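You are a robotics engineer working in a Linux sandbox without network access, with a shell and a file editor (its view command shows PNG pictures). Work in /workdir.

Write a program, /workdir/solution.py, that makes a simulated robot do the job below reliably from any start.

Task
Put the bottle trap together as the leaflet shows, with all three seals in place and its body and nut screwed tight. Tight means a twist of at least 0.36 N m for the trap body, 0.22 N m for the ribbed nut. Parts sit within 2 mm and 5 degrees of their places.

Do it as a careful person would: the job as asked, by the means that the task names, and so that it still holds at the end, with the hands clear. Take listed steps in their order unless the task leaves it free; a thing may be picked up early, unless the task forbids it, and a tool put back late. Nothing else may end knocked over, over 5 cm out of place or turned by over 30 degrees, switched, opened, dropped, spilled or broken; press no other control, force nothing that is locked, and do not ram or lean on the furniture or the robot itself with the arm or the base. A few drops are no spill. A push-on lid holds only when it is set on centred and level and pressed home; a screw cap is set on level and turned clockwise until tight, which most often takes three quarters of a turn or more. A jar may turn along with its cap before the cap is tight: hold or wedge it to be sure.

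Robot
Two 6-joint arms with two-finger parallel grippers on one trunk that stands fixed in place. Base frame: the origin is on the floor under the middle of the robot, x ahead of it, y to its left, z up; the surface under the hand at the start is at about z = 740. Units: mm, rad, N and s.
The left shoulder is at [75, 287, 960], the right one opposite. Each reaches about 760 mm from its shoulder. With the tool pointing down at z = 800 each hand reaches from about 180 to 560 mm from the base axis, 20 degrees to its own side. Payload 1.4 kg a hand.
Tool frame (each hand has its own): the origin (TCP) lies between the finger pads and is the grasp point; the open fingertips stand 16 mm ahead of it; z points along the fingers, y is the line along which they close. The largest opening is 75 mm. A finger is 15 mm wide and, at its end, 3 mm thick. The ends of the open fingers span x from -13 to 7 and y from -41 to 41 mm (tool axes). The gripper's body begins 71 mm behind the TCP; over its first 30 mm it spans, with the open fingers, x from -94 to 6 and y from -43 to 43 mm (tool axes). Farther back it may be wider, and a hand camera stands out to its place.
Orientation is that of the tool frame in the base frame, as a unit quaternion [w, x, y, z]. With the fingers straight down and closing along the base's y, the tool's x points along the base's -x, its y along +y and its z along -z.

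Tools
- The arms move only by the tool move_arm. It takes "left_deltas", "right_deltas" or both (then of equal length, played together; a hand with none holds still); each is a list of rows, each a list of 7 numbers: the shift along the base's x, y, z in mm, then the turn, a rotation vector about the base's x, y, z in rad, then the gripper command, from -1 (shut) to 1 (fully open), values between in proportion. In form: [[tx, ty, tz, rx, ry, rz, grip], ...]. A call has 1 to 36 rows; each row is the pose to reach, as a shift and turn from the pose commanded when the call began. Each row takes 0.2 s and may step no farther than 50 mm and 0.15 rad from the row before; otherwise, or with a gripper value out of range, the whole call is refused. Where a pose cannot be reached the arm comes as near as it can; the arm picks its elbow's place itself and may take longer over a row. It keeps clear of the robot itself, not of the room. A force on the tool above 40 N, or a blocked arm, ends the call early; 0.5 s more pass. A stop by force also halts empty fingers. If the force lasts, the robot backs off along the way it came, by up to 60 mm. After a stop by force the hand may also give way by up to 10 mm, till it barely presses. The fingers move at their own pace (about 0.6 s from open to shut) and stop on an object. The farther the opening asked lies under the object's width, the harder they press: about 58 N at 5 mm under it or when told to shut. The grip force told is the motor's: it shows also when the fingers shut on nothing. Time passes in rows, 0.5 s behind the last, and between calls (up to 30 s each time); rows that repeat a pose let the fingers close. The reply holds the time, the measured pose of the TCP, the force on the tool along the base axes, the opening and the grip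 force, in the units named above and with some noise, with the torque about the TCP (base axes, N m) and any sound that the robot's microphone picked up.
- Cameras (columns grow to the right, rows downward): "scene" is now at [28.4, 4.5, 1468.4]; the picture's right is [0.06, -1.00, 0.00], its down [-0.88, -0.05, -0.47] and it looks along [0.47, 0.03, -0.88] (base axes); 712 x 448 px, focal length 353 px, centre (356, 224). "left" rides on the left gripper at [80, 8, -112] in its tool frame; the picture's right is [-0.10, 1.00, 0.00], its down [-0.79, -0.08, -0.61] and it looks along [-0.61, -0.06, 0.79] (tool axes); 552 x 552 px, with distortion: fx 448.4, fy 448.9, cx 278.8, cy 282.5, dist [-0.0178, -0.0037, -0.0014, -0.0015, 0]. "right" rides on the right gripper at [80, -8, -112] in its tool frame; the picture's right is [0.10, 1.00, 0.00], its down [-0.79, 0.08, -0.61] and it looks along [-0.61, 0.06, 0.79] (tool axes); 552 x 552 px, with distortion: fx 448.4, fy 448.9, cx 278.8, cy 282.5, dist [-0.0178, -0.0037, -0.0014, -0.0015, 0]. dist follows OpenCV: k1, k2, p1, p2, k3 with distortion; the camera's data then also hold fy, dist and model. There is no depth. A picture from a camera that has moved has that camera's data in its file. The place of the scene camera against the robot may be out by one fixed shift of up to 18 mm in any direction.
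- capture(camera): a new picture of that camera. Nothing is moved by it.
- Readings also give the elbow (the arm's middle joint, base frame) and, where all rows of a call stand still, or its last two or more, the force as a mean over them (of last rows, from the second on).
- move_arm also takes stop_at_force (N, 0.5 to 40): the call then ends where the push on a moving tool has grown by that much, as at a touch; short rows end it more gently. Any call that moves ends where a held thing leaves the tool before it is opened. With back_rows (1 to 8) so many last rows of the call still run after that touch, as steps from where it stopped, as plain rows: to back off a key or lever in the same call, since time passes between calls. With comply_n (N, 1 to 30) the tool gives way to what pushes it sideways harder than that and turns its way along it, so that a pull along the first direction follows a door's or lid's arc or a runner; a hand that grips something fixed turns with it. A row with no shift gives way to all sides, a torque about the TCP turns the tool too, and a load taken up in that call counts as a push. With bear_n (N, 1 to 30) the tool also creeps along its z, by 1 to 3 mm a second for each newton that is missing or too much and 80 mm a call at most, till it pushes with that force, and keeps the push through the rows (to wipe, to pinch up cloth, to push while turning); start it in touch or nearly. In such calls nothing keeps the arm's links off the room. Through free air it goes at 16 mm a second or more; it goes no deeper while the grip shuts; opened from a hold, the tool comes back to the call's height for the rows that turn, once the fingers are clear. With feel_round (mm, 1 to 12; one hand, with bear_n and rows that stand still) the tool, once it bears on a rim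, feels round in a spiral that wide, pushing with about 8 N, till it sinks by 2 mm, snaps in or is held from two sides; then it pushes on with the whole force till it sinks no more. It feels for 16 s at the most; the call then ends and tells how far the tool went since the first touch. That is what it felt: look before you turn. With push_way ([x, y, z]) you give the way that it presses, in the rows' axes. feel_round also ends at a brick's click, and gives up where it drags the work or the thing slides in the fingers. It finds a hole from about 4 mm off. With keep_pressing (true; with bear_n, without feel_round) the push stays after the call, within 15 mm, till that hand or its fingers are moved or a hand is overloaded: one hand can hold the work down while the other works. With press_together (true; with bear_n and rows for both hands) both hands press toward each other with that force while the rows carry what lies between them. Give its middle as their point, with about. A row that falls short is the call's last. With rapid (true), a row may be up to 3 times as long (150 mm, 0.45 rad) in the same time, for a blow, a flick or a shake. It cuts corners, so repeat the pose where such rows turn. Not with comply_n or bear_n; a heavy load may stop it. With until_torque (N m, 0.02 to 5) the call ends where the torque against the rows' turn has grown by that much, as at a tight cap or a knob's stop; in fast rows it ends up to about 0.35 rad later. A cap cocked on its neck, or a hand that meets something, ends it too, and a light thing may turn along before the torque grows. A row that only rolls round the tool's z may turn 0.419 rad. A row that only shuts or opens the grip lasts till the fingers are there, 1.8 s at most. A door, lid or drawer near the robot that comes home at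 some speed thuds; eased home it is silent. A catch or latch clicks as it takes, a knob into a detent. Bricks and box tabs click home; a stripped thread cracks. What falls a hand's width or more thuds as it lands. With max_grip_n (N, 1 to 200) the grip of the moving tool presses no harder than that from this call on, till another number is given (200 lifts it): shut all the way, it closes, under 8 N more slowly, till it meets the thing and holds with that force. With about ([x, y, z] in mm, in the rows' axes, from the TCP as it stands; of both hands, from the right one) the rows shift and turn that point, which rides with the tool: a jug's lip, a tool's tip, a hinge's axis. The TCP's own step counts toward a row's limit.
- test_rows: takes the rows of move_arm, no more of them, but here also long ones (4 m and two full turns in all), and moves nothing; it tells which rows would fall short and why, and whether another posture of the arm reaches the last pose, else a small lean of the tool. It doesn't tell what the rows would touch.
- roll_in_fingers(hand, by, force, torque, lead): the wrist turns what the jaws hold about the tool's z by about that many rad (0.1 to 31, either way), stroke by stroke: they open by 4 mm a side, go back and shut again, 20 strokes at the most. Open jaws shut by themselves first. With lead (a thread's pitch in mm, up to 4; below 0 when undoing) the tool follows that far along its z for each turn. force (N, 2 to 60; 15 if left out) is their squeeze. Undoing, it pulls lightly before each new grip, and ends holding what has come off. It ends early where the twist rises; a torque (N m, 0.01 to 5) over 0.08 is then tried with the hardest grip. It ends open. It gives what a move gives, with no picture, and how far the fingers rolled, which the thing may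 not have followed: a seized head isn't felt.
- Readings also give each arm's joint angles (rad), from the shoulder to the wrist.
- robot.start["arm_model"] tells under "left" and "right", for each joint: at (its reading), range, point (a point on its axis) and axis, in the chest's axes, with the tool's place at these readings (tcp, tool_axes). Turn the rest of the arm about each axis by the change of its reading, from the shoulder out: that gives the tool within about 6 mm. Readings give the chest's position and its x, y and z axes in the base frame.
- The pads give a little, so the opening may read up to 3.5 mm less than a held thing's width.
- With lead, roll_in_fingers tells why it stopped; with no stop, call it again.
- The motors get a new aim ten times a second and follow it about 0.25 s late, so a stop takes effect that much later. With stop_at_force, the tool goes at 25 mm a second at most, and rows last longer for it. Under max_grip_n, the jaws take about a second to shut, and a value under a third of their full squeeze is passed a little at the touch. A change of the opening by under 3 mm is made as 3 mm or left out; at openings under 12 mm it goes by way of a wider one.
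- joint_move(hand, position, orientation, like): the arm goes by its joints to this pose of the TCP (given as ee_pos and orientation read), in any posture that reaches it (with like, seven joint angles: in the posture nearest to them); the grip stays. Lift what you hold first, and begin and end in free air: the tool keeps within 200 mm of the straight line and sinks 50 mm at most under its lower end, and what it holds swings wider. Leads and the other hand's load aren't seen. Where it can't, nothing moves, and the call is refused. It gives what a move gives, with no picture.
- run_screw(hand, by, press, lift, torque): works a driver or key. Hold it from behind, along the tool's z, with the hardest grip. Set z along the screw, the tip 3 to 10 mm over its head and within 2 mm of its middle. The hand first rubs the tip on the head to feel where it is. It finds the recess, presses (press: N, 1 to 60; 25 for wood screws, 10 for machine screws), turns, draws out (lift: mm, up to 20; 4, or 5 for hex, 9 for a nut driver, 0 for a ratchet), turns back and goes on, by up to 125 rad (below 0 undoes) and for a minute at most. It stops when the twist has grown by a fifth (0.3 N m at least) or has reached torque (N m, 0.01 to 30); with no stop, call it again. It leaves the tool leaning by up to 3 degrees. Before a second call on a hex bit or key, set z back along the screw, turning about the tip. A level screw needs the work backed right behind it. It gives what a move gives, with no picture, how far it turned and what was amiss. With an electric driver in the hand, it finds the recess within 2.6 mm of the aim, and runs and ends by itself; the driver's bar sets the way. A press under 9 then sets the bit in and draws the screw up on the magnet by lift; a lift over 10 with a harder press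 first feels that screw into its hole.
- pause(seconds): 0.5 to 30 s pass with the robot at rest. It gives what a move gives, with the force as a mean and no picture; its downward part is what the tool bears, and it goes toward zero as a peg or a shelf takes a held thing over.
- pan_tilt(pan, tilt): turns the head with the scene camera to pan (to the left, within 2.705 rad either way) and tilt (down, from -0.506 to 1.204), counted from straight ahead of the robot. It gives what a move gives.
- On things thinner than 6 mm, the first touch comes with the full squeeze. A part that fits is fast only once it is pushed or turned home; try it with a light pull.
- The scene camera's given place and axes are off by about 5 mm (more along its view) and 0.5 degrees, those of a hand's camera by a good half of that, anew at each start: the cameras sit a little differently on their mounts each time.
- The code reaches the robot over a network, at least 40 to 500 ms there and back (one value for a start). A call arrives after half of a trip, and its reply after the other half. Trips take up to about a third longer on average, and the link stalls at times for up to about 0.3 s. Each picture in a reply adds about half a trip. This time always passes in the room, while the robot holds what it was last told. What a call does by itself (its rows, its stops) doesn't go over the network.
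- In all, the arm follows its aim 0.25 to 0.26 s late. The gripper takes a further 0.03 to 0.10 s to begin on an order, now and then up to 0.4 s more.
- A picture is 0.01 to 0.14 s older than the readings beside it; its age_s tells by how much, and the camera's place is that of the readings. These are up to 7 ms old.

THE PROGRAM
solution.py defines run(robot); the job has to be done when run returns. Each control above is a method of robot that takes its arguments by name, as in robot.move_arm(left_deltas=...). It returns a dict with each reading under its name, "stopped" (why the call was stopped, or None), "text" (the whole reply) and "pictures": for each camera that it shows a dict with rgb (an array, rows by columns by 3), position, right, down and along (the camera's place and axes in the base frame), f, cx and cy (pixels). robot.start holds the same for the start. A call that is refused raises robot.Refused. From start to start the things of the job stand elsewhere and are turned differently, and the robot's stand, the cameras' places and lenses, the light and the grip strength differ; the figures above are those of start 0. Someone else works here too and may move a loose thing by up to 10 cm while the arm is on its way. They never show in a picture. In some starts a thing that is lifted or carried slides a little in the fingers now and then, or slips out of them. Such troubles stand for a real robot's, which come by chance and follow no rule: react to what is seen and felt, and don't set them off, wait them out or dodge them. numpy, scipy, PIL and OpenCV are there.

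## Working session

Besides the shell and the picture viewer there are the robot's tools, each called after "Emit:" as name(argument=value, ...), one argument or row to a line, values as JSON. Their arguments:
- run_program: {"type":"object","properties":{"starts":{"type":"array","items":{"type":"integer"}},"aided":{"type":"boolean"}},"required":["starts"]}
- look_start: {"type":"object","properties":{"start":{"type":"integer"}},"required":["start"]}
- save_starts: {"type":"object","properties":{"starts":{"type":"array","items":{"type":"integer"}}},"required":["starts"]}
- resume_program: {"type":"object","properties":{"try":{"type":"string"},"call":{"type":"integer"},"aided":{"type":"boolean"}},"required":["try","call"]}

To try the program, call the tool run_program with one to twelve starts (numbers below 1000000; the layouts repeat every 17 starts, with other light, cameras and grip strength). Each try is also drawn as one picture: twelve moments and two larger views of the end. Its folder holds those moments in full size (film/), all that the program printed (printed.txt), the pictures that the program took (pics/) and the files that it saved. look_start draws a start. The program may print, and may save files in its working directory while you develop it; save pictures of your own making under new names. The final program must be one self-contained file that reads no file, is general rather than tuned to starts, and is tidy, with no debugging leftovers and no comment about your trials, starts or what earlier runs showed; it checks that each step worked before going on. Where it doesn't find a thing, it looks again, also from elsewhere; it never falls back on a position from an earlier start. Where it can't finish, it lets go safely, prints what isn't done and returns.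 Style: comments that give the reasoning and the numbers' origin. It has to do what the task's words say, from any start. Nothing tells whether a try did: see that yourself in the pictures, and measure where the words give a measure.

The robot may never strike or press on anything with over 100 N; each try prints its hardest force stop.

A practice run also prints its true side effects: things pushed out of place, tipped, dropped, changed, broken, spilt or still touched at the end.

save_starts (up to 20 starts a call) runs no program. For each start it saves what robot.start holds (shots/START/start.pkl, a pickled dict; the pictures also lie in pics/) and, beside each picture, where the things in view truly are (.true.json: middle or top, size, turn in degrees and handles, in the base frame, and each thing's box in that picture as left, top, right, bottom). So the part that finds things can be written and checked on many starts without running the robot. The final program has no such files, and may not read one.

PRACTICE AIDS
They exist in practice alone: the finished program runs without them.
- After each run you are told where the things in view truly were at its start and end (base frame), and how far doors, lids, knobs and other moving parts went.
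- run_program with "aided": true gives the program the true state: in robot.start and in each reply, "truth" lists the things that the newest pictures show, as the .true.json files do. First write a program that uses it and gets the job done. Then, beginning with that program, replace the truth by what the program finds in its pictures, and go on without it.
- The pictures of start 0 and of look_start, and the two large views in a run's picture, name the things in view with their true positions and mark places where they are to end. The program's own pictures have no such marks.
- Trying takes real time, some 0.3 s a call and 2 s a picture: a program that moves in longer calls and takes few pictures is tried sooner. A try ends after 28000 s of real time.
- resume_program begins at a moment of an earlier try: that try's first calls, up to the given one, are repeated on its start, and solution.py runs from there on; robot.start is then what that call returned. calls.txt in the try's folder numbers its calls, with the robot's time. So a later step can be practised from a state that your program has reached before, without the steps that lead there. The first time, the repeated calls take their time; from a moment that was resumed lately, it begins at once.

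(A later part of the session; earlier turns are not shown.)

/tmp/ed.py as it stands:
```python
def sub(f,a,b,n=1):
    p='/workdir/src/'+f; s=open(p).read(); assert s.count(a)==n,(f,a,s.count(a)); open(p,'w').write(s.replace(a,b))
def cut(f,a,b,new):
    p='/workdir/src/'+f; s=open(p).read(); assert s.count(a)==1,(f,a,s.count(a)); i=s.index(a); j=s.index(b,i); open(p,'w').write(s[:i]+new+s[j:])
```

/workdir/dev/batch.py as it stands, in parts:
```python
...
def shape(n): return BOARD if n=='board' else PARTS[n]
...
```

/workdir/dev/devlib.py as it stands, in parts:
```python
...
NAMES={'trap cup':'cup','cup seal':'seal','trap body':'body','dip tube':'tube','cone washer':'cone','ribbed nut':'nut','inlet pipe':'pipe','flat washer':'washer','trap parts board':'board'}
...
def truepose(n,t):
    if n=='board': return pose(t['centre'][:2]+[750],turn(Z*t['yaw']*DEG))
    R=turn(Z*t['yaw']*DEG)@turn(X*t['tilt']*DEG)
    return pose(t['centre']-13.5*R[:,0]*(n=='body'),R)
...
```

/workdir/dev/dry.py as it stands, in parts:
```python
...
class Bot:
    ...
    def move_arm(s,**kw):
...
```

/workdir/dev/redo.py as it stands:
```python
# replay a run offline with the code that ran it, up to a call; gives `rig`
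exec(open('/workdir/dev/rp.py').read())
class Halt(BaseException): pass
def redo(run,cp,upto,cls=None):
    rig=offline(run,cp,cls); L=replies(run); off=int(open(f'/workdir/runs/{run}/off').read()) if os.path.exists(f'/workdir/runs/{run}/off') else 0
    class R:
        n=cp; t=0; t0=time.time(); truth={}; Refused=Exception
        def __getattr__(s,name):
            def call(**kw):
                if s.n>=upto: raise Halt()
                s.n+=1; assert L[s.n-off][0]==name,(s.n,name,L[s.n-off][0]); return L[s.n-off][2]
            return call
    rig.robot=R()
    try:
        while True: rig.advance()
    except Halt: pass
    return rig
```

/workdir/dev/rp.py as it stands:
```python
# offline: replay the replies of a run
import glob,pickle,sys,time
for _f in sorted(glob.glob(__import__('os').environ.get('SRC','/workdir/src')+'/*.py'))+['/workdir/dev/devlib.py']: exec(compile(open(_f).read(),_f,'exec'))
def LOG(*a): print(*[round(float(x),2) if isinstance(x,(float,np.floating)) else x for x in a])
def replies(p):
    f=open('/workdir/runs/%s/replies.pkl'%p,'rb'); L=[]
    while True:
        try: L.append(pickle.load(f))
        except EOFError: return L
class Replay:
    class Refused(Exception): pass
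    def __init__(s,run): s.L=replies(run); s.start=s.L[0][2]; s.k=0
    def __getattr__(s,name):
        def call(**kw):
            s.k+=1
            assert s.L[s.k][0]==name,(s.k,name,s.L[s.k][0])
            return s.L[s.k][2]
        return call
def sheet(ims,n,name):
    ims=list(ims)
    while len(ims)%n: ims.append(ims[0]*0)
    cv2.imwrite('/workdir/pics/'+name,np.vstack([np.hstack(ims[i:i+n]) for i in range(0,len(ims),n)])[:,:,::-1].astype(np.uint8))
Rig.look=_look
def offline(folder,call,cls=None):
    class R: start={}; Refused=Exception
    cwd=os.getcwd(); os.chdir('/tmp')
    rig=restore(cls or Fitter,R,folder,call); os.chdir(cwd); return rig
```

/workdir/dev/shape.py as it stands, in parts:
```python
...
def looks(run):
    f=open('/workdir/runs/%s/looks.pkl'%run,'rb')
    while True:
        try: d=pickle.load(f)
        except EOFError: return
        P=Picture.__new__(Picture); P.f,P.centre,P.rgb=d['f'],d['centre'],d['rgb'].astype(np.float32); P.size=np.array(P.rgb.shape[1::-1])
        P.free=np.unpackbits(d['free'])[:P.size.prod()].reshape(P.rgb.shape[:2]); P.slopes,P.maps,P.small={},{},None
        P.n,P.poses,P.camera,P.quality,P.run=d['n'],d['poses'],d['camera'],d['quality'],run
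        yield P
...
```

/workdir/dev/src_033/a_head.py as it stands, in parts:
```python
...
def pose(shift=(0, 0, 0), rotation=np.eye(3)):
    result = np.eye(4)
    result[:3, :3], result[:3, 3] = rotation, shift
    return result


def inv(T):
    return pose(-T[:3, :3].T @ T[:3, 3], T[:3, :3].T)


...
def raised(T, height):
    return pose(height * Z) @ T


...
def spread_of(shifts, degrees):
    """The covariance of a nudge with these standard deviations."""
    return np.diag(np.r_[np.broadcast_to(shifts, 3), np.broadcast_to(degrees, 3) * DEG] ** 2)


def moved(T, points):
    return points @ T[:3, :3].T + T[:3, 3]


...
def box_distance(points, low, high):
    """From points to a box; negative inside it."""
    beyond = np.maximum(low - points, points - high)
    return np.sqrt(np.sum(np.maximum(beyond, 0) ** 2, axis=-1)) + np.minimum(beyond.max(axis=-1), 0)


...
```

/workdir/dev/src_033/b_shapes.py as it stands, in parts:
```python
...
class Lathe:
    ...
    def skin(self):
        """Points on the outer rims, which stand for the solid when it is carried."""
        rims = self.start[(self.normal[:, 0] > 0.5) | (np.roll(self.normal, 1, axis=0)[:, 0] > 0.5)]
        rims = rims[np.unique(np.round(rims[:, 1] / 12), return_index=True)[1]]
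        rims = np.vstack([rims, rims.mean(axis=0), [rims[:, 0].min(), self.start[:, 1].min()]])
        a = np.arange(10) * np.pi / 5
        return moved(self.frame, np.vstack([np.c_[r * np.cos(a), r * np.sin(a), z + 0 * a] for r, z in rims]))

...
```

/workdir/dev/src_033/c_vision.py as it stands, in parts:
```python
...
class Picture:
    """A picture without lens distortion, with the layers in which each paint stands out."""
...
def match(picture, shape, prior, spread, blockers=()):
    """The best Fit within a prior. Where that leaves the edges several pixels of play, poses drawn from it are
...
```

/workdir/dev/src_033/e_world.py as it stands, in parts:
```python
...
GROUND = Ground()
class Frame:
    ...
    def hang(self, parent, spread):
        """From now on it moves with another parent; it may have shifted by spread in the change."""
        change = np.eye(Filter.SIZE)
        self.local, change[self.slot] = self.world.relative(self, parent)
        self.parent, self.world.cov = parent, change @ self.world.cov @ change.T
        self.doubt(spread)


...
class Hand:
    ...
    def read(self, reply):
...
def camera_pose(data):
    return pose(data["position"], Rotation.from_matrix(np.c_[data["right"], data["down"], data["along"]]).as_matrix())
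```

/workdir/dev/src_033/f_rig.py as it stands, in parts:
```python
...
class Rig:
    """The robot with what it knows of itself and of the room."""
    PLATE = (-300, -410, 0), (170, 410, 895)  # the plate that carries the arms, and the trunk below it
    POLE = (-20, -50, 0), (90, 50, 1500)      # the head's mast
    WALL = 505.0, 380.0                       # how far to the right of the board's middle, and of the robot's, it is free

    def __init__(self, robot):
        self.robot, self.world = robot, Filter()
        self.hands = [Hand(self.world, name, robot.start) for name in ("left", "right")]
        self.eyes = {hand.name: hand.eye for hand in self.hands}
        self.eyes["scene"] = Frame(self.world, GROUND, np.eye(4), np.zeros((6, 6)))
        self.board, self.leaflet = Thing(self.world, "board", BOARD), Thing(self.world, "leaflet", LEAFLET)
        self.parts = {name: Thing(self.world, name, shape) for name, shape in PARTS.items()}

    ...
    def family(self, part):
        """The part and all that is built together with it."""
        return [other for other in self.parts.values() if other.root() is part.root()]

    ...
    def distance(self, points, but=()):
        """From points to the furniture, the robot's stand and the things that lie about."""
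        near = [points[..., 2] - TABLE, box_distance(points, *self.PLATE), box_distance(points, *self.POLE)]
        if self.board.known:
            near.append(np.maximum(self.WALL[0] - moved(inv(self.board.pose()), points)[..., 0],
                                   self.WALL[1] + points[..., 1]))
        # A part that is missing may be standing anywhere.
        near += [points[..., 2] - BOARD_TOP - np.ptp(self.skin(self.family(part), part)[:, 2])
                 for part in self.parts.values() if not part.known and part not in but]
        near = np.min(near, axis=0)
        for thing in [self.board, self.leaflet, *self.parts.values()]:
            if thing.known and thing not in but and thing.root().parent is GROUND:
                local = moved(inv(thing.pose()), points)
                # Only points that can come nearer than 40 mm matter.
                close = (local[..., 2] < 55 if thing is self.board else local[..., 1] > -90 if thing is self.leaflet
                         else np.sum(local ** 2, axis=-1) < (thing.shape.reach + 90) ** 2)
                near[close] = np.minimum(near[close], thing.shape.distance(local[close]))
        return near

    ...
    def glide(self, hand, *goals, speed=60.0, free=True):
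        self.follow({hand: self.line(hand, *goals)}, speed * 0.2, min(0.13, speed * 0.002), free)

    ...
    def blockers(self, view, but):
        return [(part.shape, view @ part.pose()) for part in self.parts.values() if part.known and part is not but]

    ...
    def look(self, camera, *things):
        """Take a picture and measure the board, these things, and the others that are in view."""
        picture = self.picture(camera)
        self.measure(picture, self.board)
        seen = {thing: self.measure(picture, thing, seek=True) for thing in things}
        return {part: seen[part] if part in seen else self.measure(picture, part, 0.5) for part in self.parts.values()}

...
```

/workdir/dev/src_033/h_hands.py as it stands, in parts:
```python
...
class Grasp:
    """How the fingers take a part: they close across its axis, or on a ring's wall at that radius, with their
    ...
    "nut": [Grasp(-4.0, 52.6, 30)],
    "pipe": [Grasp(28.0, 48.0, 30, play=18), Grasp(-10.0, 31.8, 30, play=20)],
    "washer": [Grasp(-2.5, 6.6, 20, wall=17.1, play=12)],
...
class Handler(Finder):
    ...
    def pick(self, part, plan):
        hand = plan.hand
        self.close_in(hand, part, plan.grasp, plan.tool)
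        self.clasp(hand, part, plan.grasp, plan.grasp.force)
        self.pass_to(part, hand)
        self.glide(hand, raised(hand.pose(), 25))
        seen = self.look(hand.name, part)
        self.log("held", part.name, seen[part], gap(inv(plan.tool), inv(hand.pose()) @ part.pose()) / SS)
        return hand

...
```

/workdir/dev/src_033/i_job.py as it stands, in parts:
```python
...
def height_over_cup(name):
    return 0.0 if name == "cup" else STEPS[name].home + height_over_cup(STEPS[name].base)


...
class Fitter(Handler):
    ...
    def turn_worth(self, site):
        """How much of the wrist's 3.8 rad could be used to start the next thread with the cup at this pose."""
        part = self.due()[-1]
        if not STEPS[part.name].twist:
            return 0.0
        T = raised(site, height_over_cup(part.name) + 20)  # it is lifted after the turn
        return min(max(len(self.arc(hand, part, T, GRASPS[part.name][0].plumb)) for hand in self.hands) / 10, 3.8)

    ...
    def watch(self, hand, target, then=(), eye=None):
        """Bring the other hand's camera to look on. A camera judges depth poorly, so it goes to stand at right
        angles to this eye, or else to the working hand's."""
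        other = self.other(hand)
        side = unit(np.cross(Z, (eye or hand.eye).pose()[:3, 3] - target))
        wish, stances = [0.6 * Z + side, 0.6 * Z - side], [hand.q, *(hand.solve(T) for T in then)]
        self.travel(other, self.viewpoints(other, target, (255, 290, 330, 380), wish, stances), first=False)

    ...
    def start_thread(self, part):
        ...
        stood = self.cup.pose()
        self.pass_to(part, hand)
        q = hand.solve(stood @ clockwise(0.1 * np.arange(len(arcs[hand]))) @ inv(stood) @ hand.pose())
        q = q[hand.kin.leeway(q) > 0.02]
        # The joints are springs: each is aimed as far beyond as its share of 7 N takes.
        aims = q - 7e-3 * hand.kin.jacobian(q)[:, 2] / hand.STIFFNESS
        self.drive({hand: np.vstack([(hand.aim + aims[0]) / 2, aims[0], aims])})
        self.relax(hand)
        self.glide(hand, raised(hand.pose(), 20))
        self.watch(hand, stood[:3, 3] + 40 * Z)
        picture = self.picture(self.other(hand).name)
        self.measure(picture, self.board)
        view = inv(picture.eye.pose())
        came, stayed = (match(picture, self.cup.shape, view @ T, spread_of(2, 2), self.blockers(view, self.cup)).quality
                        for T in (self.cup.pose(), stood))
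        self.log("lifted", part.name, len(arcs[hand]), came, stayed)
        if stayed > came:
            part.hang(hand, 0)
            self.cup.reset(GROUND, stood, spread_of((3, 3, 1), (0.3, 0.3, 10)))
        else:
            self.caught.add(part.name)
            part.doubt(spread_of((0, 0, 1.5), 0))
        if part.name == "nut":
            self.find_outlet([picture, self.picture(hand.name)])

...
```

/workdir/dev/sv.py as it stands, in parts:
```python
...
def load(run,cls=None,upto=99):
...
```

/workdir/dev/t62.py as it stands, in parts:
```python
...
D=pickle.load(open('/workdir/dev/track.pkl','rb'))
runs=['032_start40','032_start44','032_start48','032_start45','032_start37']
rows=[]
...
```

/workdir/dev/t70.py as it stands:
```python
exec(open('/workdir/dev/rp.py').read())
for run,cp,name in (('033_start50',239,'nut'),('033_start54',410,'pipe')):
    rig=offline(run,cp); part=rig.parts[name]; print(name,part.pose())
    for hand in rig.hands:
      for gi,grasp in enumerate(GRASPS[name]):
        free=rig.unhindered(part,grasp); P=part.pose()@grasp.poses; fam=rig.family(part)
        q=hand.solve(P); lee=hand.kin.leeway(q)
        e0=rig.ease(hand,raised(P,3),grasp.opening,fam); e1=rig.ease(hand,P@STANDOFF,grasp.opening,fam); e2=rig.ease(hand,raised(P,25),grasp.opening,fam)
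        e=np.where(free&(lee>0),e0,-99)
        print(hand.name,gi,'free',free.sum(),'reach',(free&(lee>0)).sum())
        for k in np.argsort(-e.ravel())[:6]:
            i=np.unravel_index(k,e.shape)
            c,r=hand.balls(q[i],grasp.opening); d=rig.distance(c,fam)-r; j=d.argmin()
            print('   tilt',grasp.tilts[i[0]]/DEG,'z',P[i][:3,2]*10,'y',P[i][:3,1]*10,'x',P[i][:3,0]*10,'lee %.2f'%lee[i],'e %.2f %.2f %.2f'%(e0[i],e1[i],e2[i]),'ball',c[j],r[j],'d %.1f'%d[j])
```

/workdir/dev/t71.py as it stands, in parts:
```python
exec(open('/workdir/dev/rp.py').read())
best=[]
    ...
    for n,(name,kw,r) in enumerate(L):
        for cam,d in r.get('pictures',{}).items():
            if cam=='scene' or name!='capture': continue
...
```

```bash
cd /workdir; cat > dev/t72.py <<'EOF'
exec(open('/workdir/dev/rp.py').read())
def looks(run):
    f=open('/workdir/runs/%s/looks.pkl'%run,'rb')
    while True:
        try: yield pickle.load(f)
        except EOFError: return
ims=[]
for run,n in (('032_start48',25),('032_start49',331),('033_start57',58),('032_start48',23)):
    L=replies(run); tr={}
    for name,kw,r in L[:n+1]:
        for t in r.get('truth',[]):
            if t['name'] in NAMES: tr[NAMES[t['name']]]=t
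    del L
    lk=[l for l in looks(run) if l['n']==n][0]
    cps=sorted(int(f[2:5]) for f in os.listdir('runs/'+run) if f.startswith('cp'))
    rig=offline(run,max(c for c in cps if c<=n))
    ref='cone' if n<200 else 'washer'
    view=lk['poses'][ref]@inv(rig.parts[ref].pose()); print(run,inv(view)[:3,3], rig.parts[ref].pose()[:3,3], tr[ref]['centre'])
    im=cv2.resize(np.clip(255*(lk['rgb'].astype(np.float32)/200)**.6,0,255).astype(np.uint8),None,fx=1.5,fy=1.5)
    def line(a,b,c):
        p=moved(view,np.linspace(a,b,60)); p=p[p[:,2]>20]; uv=(lk['f']*p[:,:2]/p[:,2:]+lk['centre'])*1.5
        for u,v in uv: cv2.circle(im,(int(np.clip(u,-9999,9999)),int(np.clip(v,-9999,9999))),1,c,-1)
    for z,c in ((895,(255,0,0)),(875,(0,255,0))):
        line((170,-410,z),(170,410,z),c); line((170,410,z),(-300,410,z),c)
    for y in (-100,100): line((100,y,875),(100,y,600),(0,0,255))
    line((100,-100,875),(100,100,875),(0,0,255))
    ims.append(im)
sheet(ims,2,'a.png')
EOF
python dev/t72.py
```

```text
032_start48 [ 322.6 -283.5  837.6] [ 394.3 -118.1  754.3] [398.0, -117.0, 763.0]
032_start49 [ 343.9 -105.6  876. ] [ 298.3 -203.8  761. ] [307.0, -206.0, 761.0]
033_start57 [ 451.7 -291.   874.7] [ 394.5 -142.1  763.5] [394.0, -134.0, 763.0]
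032_start48 [ 318.  -301.4  860.5] [ 394.3 -118.1  754.3] [398.0, -117.0, 763.0]
```

View /workdir/pics/a.png

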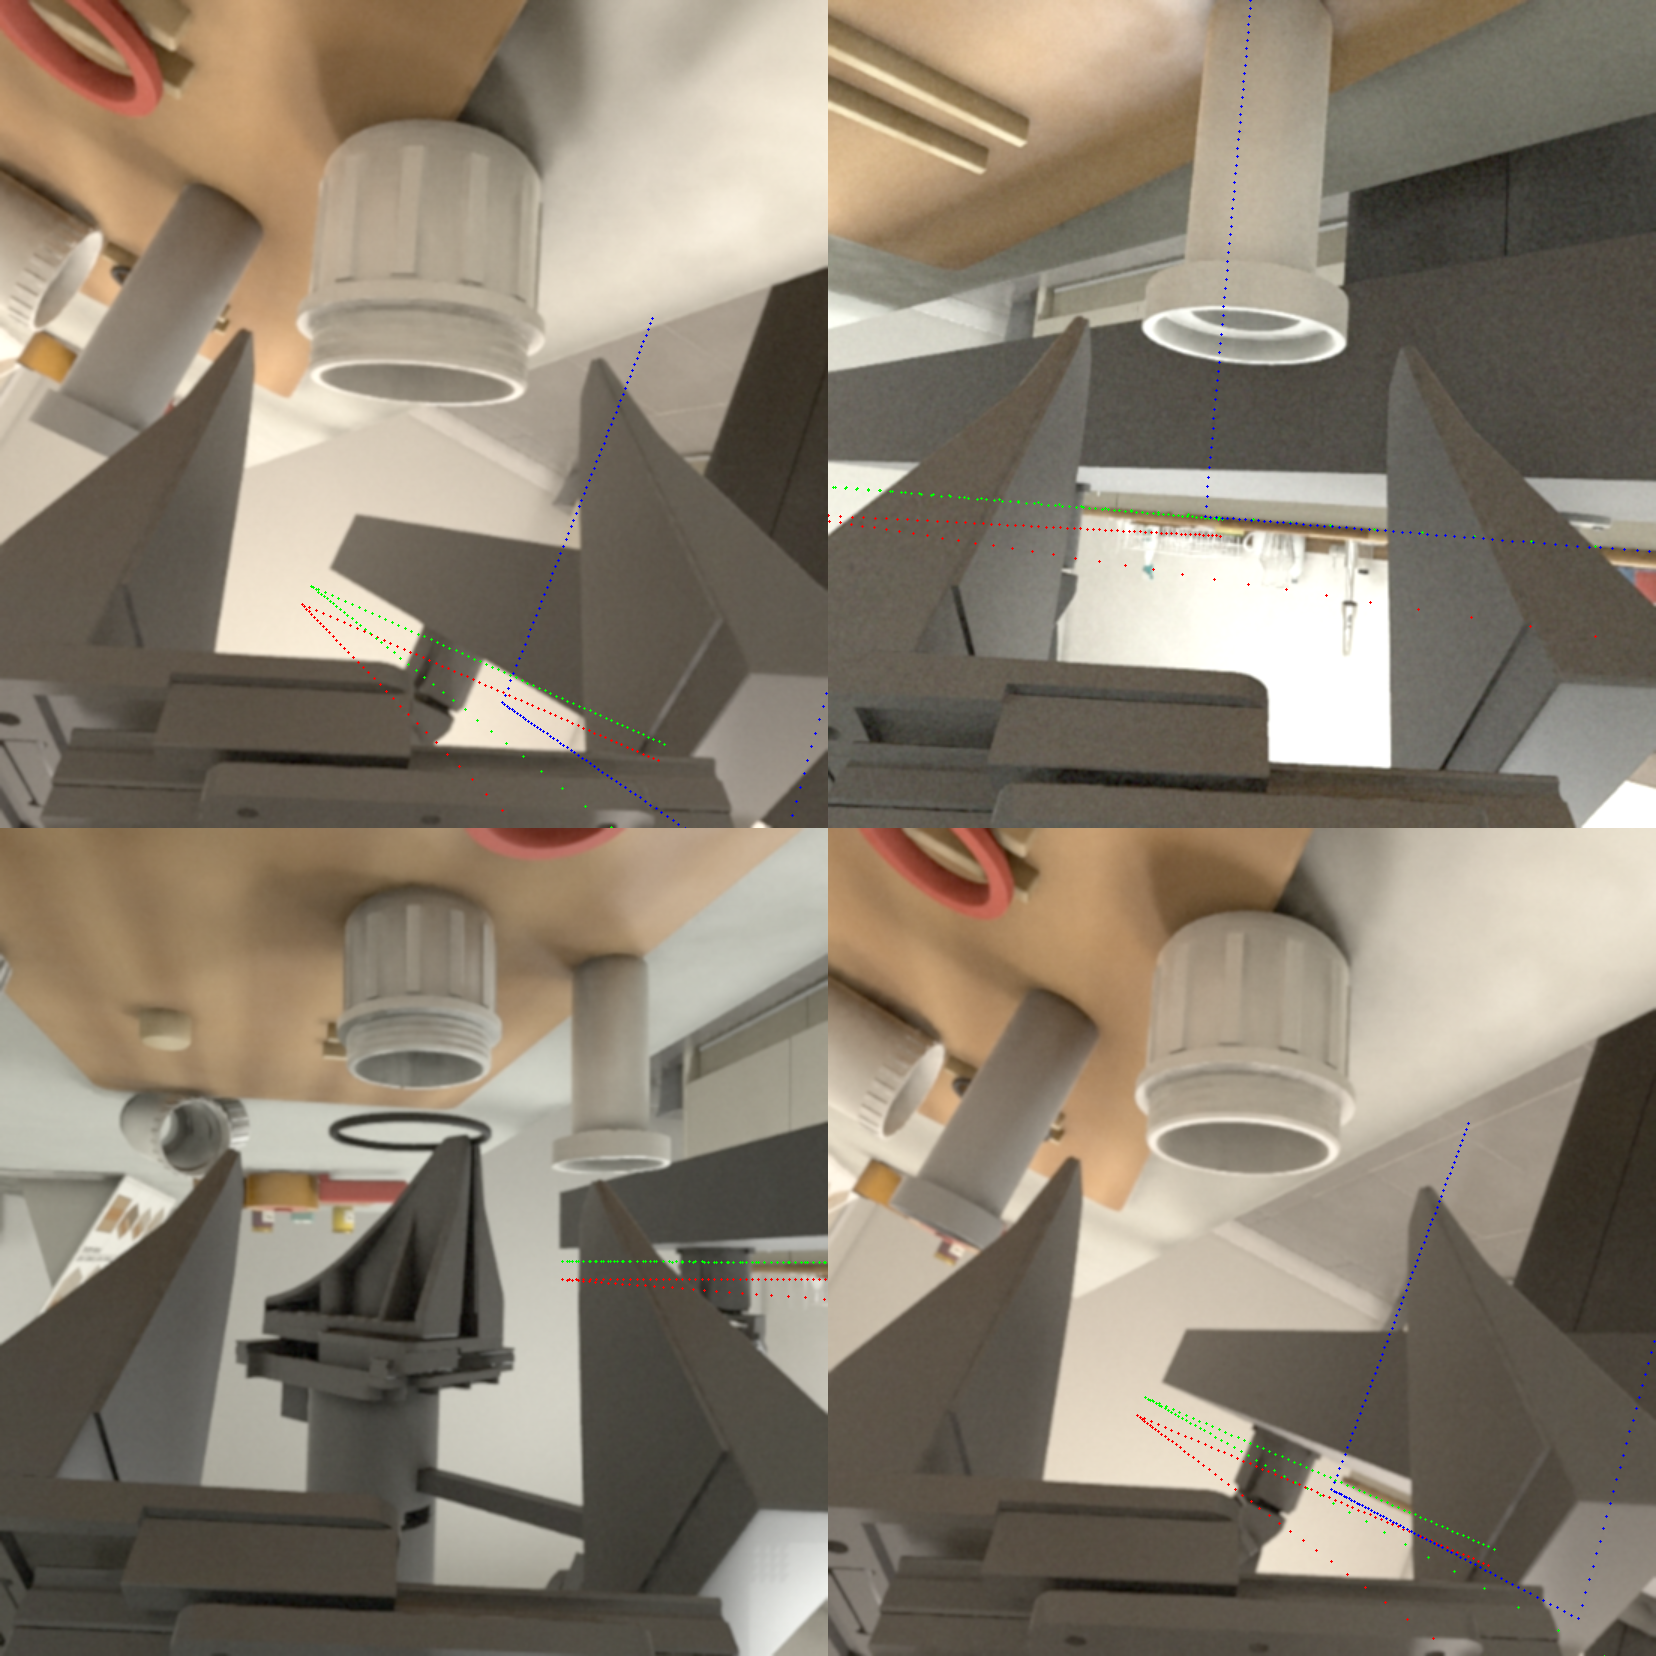

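```bash
cd /workdir; cat > dev/t73.py <<'EOF'
import os,sys
os.environ['SRC']='/workdir/dev/src_'+sys.argv[1][:3]
exec(open('/workdir/dev/redo.py').read())
Rig.log=lambda *a:None
run=sys.argv[1]
for n in map(int,sys.argv[2:]):
    cps=sorted(int(f[2:5]) for f in os.listdir('runs/'+run) if f.startswith('cp'))
    rig=redo(run,max(c for c in cps if c<n),n); P=rig.last_picture
    st=pickle.load(open(f'runs/{run}/start.pkl','rb')); b=[t for t in st['truth'] if t['name']=='trap parts board'][0]
    cam=truepose('board',b)@inv(rig.board.pose())@P.eye.pose()
    print(run,n,cam[:3,3],P.eye.pose()[:3,3])
    pickle.dump((cam,P.rgb,P.f,P.centre),open(f'/tmp/pl_{run}_{n}.pkl','wb'))
EOF
python dev/t73.py 032_start48 23 25 & python dev/t73.py 032_start49 331; wait;  python dev/t73.py 033_start57 58 & python dev/t73.py 033_start58 262; wait; ls /tmp/pl_*
```

```text
032_start49 331 [ 353.7 -107.3  876. ] [ 343.9 -105.6  876. ]
032_start48 23 [ 321.6 -296.5  865.8] [ 315.7 -296.1  865.8]
032_start48 25 [ 326.3 -279.   843.1] [ 320.4 -278.7  843.1]
033_start57 58 [ 451.2 -283.3  874.8] [ 450.9 -289.7  874.9]
033_start58 262 [ 272.5 -178.8  865.9] [ 267.4 -179.4  865.9]
/tmp/pl_032_start48_23.pkl
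/tmp/pl_032_start48_25.pkl
/tmp/pl_032_start49_331.pkl
/tmp/pl_033_start57_58.pkl
/tmp/pl_033_start58_262.pkl
```

```bash
cd /workdir; cat > dev/t74.py <<'EOF'
exec(open('/workdir/dev/rp.py').read())
x0,zb,zt,yw=map(float,sys.argv[1:5])
ims=[]
V=[pickle.load(open(f,'rb')) for f in sorted(glob.glob('/tmp/pl_*.pkl'))]
st=pickle.load(open('runs/033_start50/start.pkl','rb')); L=replies('033_start50'); d=[r for n,k,r in L if n=='capture'][0]['pictures']['scene']; P=Picture(d)
V.append((camera_pose(d),P.rgb,P.f,P.centre))
for cam,rgb,f,c in V:
    view=inv(cam); im=np.zeros((552,712,3),np.uint8); im[:rgb.shape[0],:rgb.shape[1]]=np.clip(255*(rgb/200)**.6,0,255)
    def line(a,b,col):
        p=moved(view,np.linspace(a,b,100)); p=p[p[:,2]>20]; uv=(f*p[:,:2]/p[:,2:]+c)
        for u,v in uv: cv2.circle(im,(int(np.clip(u,-9999,9999)),int(np.clip(v,-9999,9999))),1,col,-1)
    for z,col in ((zt,(255,0,0)),(zb,(0,255,0))):
        line((x0,-yw,z),(x0,yw,z),col); line((x0,yw,z),(-100,yw,z),col); line((x0,-yw,z),(-100,-yw,z),col)
    for y in (-100,100): line((100,y,zb),(100,y,600),(0,0,255))
    ims.append(im)
sheet(ims,3,'a.png')
EOF
python dev/t74.py 178 795 860 430
```

```text
(no output)
```

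View /workdir/pics/a.png

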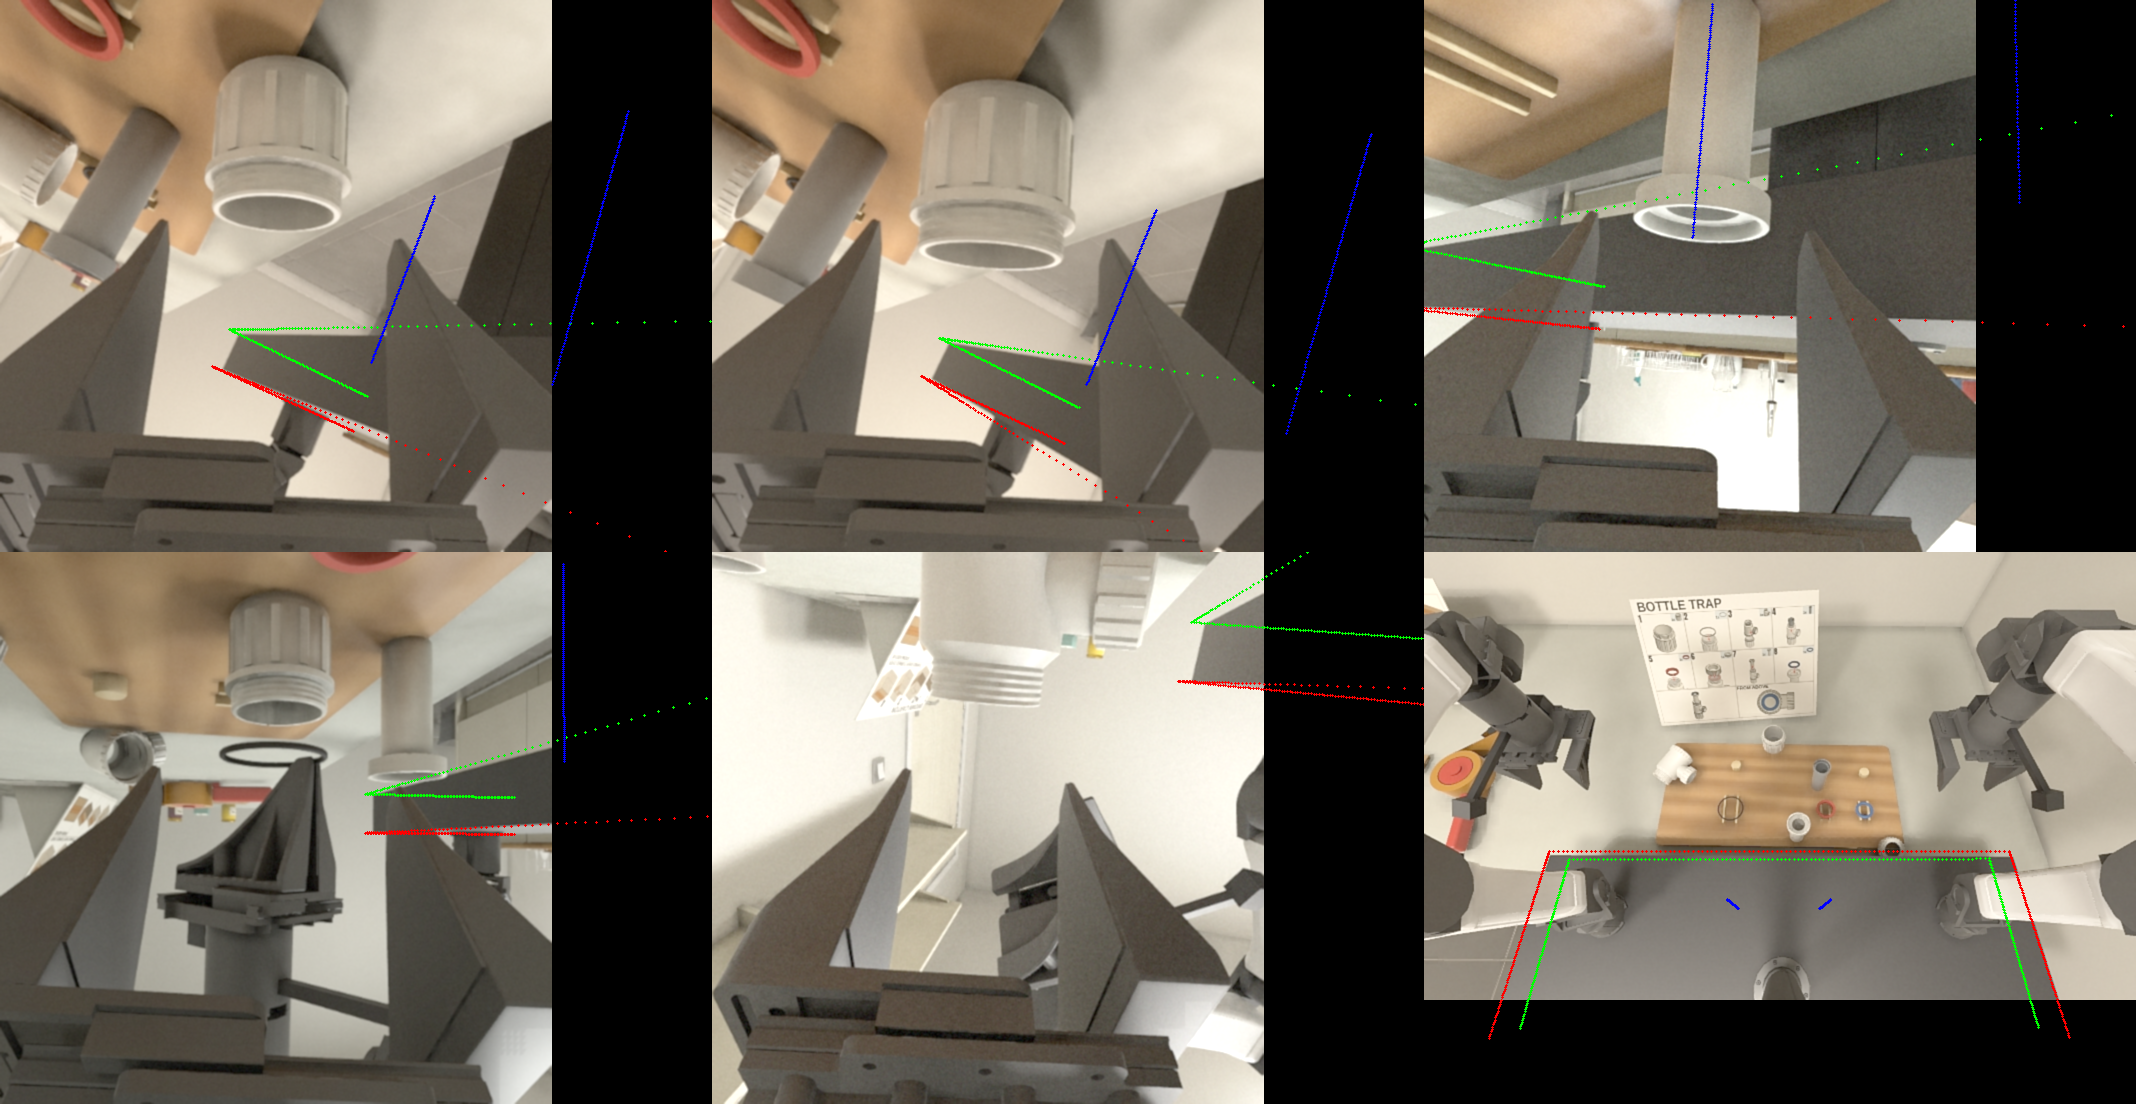

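```bash
cd /workdir; python dev/t74.py 165 800 860 435
```

```text
(no output)
```

View /workdir/pics/a.png

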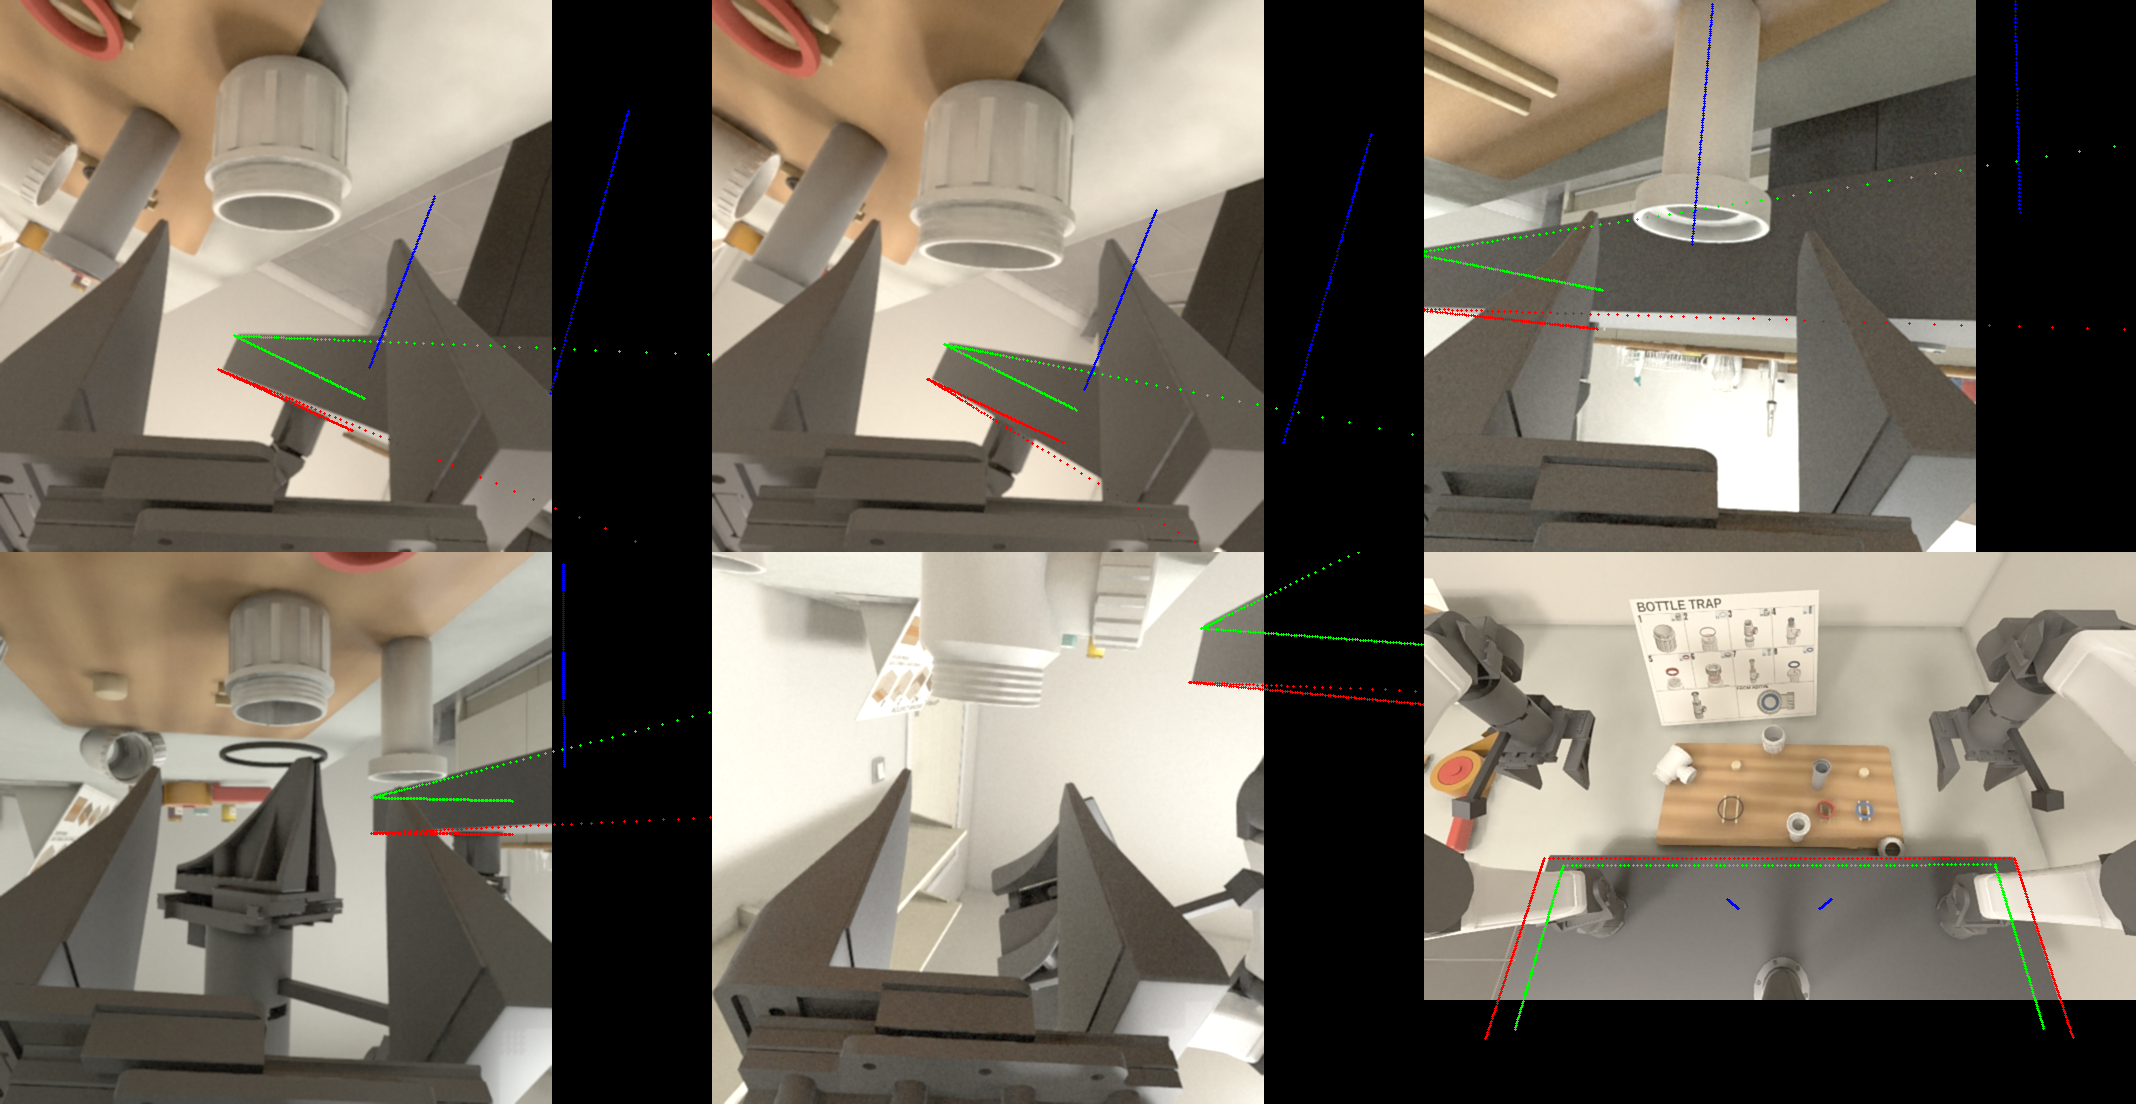

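```bash
cd /workdir; python - <<'EOF'
exec(open('/tmp/ed.py').read())
sub('f_rig.py','''    PLATE = (-300, -410, 0), (170, 410, 895)  # the plate that carries the arms, and the trunk below it
    POLE = (-20, -50, 0), (90, 50, 1500)      # the head's mast
    WALL = 505.0, 380.0                       # how far to the right of the board's middle, and of the robot's, it is free
''','''    # Boxes round the plate that carries the arms, their two turrets, and the head's mast, as the cameras show them.
    STAND = [((-300, -440, 795), (170, 440, 865)), ((25, 237, 860), (125, 337, 1000)),
             ((25, -337, 860), (125, -237, 1000)), ((-20, -50, 0), (90, 50, 1500))]
    WALL = 505.0, 380.0  # how far to the right of the board's middle, and of the robot's, it is free
''')
sub('f_rig.py','''box_distance(points, *self.PLATE), box_distance(points, *self.POLE)]''','''*(box_distance(points, *box) for box in self.STAND)]''')
sub('h_hands.py','''Grasp(-10.0, 31.8, 30, play=20)],''','''Grasp(-10.0, 31.8, 30, play=20), Grasp(-32.0, 31.8, 30, play=20)],''')
cut('i_job.py','''        came, stayed = (match(''','''            part.hang(hand, 0)''','''        places = [view @ self.cup.pose(), view @ stood]
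        fit = max((match(picture, self.cup.shape, T, spread_of(2, 2), self.blockers(view, self.cup)) for T in places),
                  key=lambda fit: fit.quality)
        came, stayed = (np.linalg.norm((fit.pose - T)[:3, 3]) for T in places)
        self.log("lifted", part.name, len(arcs[hand]), fit.quality, came, stayed)
        if stayed < came and fit.quality > 0.35:
''')
sub('i_job.py','''        self.glide(hand, raised(hand.pose(), 20))
        self.watch(hand, stood''','''        self.glide(hand, raised(hand.pose(), 25))
        self.watch(hand, stood''')
sub('i_job.py','''height_over_cup(part.name) + 20)  # it is lifted''','''height_over_cup(part.name) + 25)  # it is lifted''')
EOF
grep -n "def box_distance" -A6 src/*.py; python dev/t70.py | grep -A2 -E "^(left|right)" | cut -c1-200; sed -n 268,292p src/i_job.py
```

```text
src/a_head.py:84:def box_distance(points, low, high):
src/a_head.py-85-    """From points to a box; negative inside it."""
src/a_head.py-86-    beyond = np.maximum(low - points, points - high)
src/a_head.py-87-    return np.sqrt(np.sum(np.maximum(beyond, 0) ** 2, axis=-1)) + np.minimum(beyond.max(axis=-1), 0)
src/a_head.py-88-
src/a_head.py-89-
src/a_head.py-90-def swing(a, b):
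left 0 free 576 reach 62
   tilt [45.] z [-2.9 -4.4 -8.5] y [-5.7  7.9 -2.1] x [-7.7 -4.3  4.8] lee 0.29 e 0.53 0.78 0.49 ball [ 184.5 -220.8  746.9] 1.5 d 5.4
   tilt [30.] z [-0.8 -3.1 -9.5] y [-5.7  7.9 -2.1] x [-8.2 -5.2  2.4] lee 0.24 e -0.73 -0.56 -0.73 ball [ 141.4 -253.4  904. ] 27.0 d -10.6
--
right 0 free 576 reach 132
   tilt [45.] z [-4.2  0.9 -9.1] y [1.2 9.9 0.4] x [-9.   1.   4.2] lee 0.71 e 0.93 1.00 0.93 ball [ 208.5 -214.   755.8] 1.5 d 4.4
   tilt [45.] z [-3.7  2.7 -8.9] y [3.6 9.2 1.2] x [-8.6  2.7  4.4] lee 0.65 e 0.84 1.00 0.84 ball [ 216.8 -216.3  758.8] 1.5 d 7.3
--
left 0 free 504 reach 95
   tilt [120.] z [-5.1 -0.1 -8.6] y [ 0.  10.  -0.2] x [-8.6  0.1  5.1] lee 0.61 e -0.24 0.58 -2.10 ball [172.7 -77.4 786.6] 6.0 d 2.8
   tilt [120.] z [-5.1  2.1 -8.3] y [0.1 9.7 2.4] x [-8.6 -1.2  5. ] lee 0.30 e -0.70 0.38 -2.65 ball [173.1  -8.3 794.3] 6.0 d -2.8
--
left 1 free 384 reach 55
   tilt [120.] z [-5.1 -0.1 -8.6] y [ 0.  10.  -0.2] x [-8.6  0.1  5.1] lee 0.50 e 0.52 0.74 0.90 ball [196.4 -11.8 747.6] 1.5 d 6.1
   tilt [105.] z [-2.7 -0.2 -9.6] y [ 0.  10.  -0.2] x [-9.6  0.1  2.7] lee 0.74 e 0.36 1.00 1.00 ball [199.3 -11.8 748.3] 1.5 d 6.8
--
left 2 free 456 reach 65
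   tilt [105.] z [-2.7 -0.2 -9.6] y [ 0.  10.  -0.2] x [-9.6  0.1  2.7] lee 0.69 e 0.35 1.00 1.00 ball [221.3 -11.9 748.1] 1.5 d 6.6
   tilt [120.] z [-5.1 -0.1 -8.6] y [ 0.  10.  -0.2] x [-8.6  0.1  5.1] lee 0.43 e 0.20 -0.19 0.43 ball [218.4 -11.9 747.3] 1.5 d 5.8
--
right 0 free 504 reach 114
   tilt [120.] z [-5.1 -0.1 -8.6] y [ 0.  10.  -0.2] x [-8.6  0.1  5.1] lee 0.77 e -0.26 -0.07 -2.11 ball [172.6 -77.6 786.7] 6.0 d 2.7
   tilt [120.] z [-5.1  2.1 -8.3] y [0.1 9.7 2.4] x [-8.6 -1.2  5. ] lee 0.63 e -0.73 0.64 -2.66 ball [173.   -8.5 794.3] 6.0 d -2.9
--
right 1 free 384 reach 65
   tilt [105.] z [-2.7 -0.2 -9.6] y [ 0.  10.  -0.2] x [-9.6  0.1  2.7] lee 0.88 e 0.36 1.00 0.86 ball [199.1 -12.1 748.3] 1.5 d 6.8
   tilt [105.] z [-2.7  2.3 -9.3] y [0.1 9.7 2.4] x [-9.6 -0.6  2.6] lee 0.81 e 0.18 1.00 1.00 ball [198.8 -64.4 742.5] 1.5 d 1.0
--
right 2 free 456 reach 74
   tilt [105.] z [-2.7  2.3 -9.3] y [0.1 9.7 2.4] x [-9.6 -0.6  2.6] lee 0.82 e 0.17 1.00 1.00 ball [220.8 -64.4 742.2] 1.5 d 0.7
   tilt [45.] z [ 7.  -6.2 -3.5] y [-0.1  4.8 -8.8] x [-7.1 -6.2 -3.3] lee 0.00 e -0.00 -0.89 -0.14 ball [124.7  97.  831.4] 38.0 d -71.6
        seen = self.look_twice(hand, base) if hidden else self.look_twice(hand, base, part)
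        T = self.placing(part)
        self.log("seat", part.name, seen[part], T[:3, 3] - rest * Z, T[:2, 2] / DEG)
        if not any(seen[member] for member in self.family(base)):
            if not seen[part]:
                self.deposit(part)
            raise self.lose(base)
        if hidden:
            return seen[part] < 0.55 or T[2, 3] < rest + 7
        if not seen[part]:
            raise self.lose(part)
        return np.linalg.norm(T[:3, 3] - rest * Z) < 3 and T[2, 2] > np.cos(6 * DEG)

    def check_seat(self, hand, part):
        """A part that is not on its seat will be picked up again, unless it is a ring that two strokes bring home."""
        strokes = 2 * (GRASPS[part.name][0].wall > 0)
        while not self.seated(hand, part):
            if not strokes or np.hypot(*self.placing(part)[:2, 3]) > 10:
                raise Stuck("the %s is not on its seat" % part.name)
            hand, strokes = self.stroke(part), strokes - 1
        seat = coaxial(self.placing(part), pose(STEPS[part.name].rest * Z))
        part.reset(self.base(part), seat, spread_of((0.4, 0.4, 0.5), (0.7, 0.7, 3)))
        self.unchecked.clear()  # what lies under it is in place too

    def stroke(self, part):
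```

```bash
cd /workdir; python - <<'EOF'
exec(open('/tmp/ed.py').read())
sub('h_hands.py','''        self.glide(hand, raised(hand.pose(), 25))
        seen = self.look(hand.name, part)
        self.log("held"''','''        out = max(self.STAND[0][1][0] + 15 - self.skin(self.family(part), GROUND)[:, 0].min(), 0)  # from under the plate
        self.glide(hand, raised(hand.pose(), 10), pose((out, 0, 25)) @ hand.pose())
        seen = self.look(hand.name, part)
        self.log("held"''')
EOF
sed -n 250,260p runs/033_start54/calls.txt | cut -c1-300
cat > solution.py <<'EOF'
import numpy as np
def run(robot):
    def mv(tag,rows,**k):
        r=robot.move_arm(left_deltas=rows,**k)
        t={t['name']:t for t in r['truth']}
        print(tag,r['left_ee_pos'],r['left_grip_width'],[(n,t[n]['centre'],t[n]['tilt']) for n in ('cone washer','trap cup') if n in t])
    g=21.5/37.5-1
    mv('shut',[[0,0,0,0,0,0,-1]],max_grip_n=20)
    mv('open',[[0,0,0,0,0,0,g]])
    mv('up',[[0,0,z,0,0,0,g] for z in (4,12,25,40,50)])
EOF
```

```text
250 463.4 s capture
251 465.5 s move_arm
252 466.9 s move_arm
253 467.0 s capture
254 467.6 s capture
255 469.5 s move_arm
256 470.4 s move_arm
257 472.3 s move_arm
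258 474.3 s move_arm
259 474.4 s capture
260 475.1 s capture
```

Emit:
resume_program(
  try="033_start54",
  call=257,
  aided=true,
)

```text
start 54: the program ran to its end; ended at 477 s after 3 calls; force stops 0; side effects: trap cone is still touched; picture: runs/034_start54/film.png
truly, at the start (base frame, mm): trap cup middle [441.0, 15.0, 777.0], turned 102.0 degrees; cup seal middle [346.0, 175.0, 761.0], turned -90.0 degrees; dip tube middle [580.0, 266.0, 757.0], turned -88.0 degrees; cone washer middle [346.0, -45.0, 763.0], turned -90.0 degrees; inlet pipe middle [204.0, -35.0, 755.0], turned 90.0 degrees; flat washer middle [346.0, -135.0, 761.0], turned -90.0 degrees; trap body middle [544.0, 108.0, 773.0], turned -18.0 degrees; ribbed nut middle [529.0, 15.0, 759.0], turned 58.0 degrees; trap parts board middle [396.0, 60.0, 752.0], turned -90.0 degrees
truly, at the end (base frame, mm): trap cup middle [410.0, 80.0, 777.0], turned 110.0 degrees; cup seal middle [409.0, 81.0, 794.0], turned -116.0 degrees; dip tube middle [410.0, 80.0, 825.0], turned -154.0 degrees; cone washer middle [411.0, 80.0, 925.0], turned -13.0 degrees; inlet pipe middle [204.0, -35.0, 755.0], turned 90.0 degrees; flat washer middle [346.0, -135.0, 761.0], turned -90.0 degrees; trap body middle [397.0, 83.0, 836.0], turned 168.0 degrees; ribbed nut middle [529.0, 15.0, 759.0], turned 58.0 degrees; trap parts board middle [396.0, 60.0, 752.0], turned -90.0 degrees; trap leaflet middle [717.0, 108.0, 873.0], turned -94.0 degrees
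shut [384.6, 80.7, 898.7] 5.2 [('cone washer', [404.0, 81.0, 879.0], 0), ('trap cup', [408.0, 80.0, 778.0], 2)]
open [384.6, 80.7, 898.7] 21.2 [('cone washer', [412.0, 80.0, 879.0], 1), ('trap cup', [410.0, 80.0, 777.0], 0)]
up [384.2, 82.2, 945.3] 21.2 [('cone washer', [411.0, 80.0, 925.0], 1), ('trap cup', [410.0, 80.0, 777.0], 0)]
```

```bash
cd /workdir; cat > solution.py <<'EOF'
import numpy as np
def run(robot):
    def mv(tag,rows,**k):
        r=robot.move_arm(left_deltas=rows,**k)
        t={t['name']:t for t in r['truth']}
        print(tag,r['left_ee_pos'],r['left_ft_force'],r['left_grip_width'],[(n,t[n]['centre'],t[n]['tilt']) for n in ('cone washer','trap cup') if n in t])
    g=21.5/37.5-1
    mv('down',[[0,0,-z,0,0,0,g] for z in (2.5,5,7.5,10)])
    mv('up',[[0,0,z,0,0,0,g] for z in (4,10)])
    mv('up',[[0,0,z,0,0,0,g] for z in (4,12,25,40,50)])
EOF
```

```text
(no output)
```

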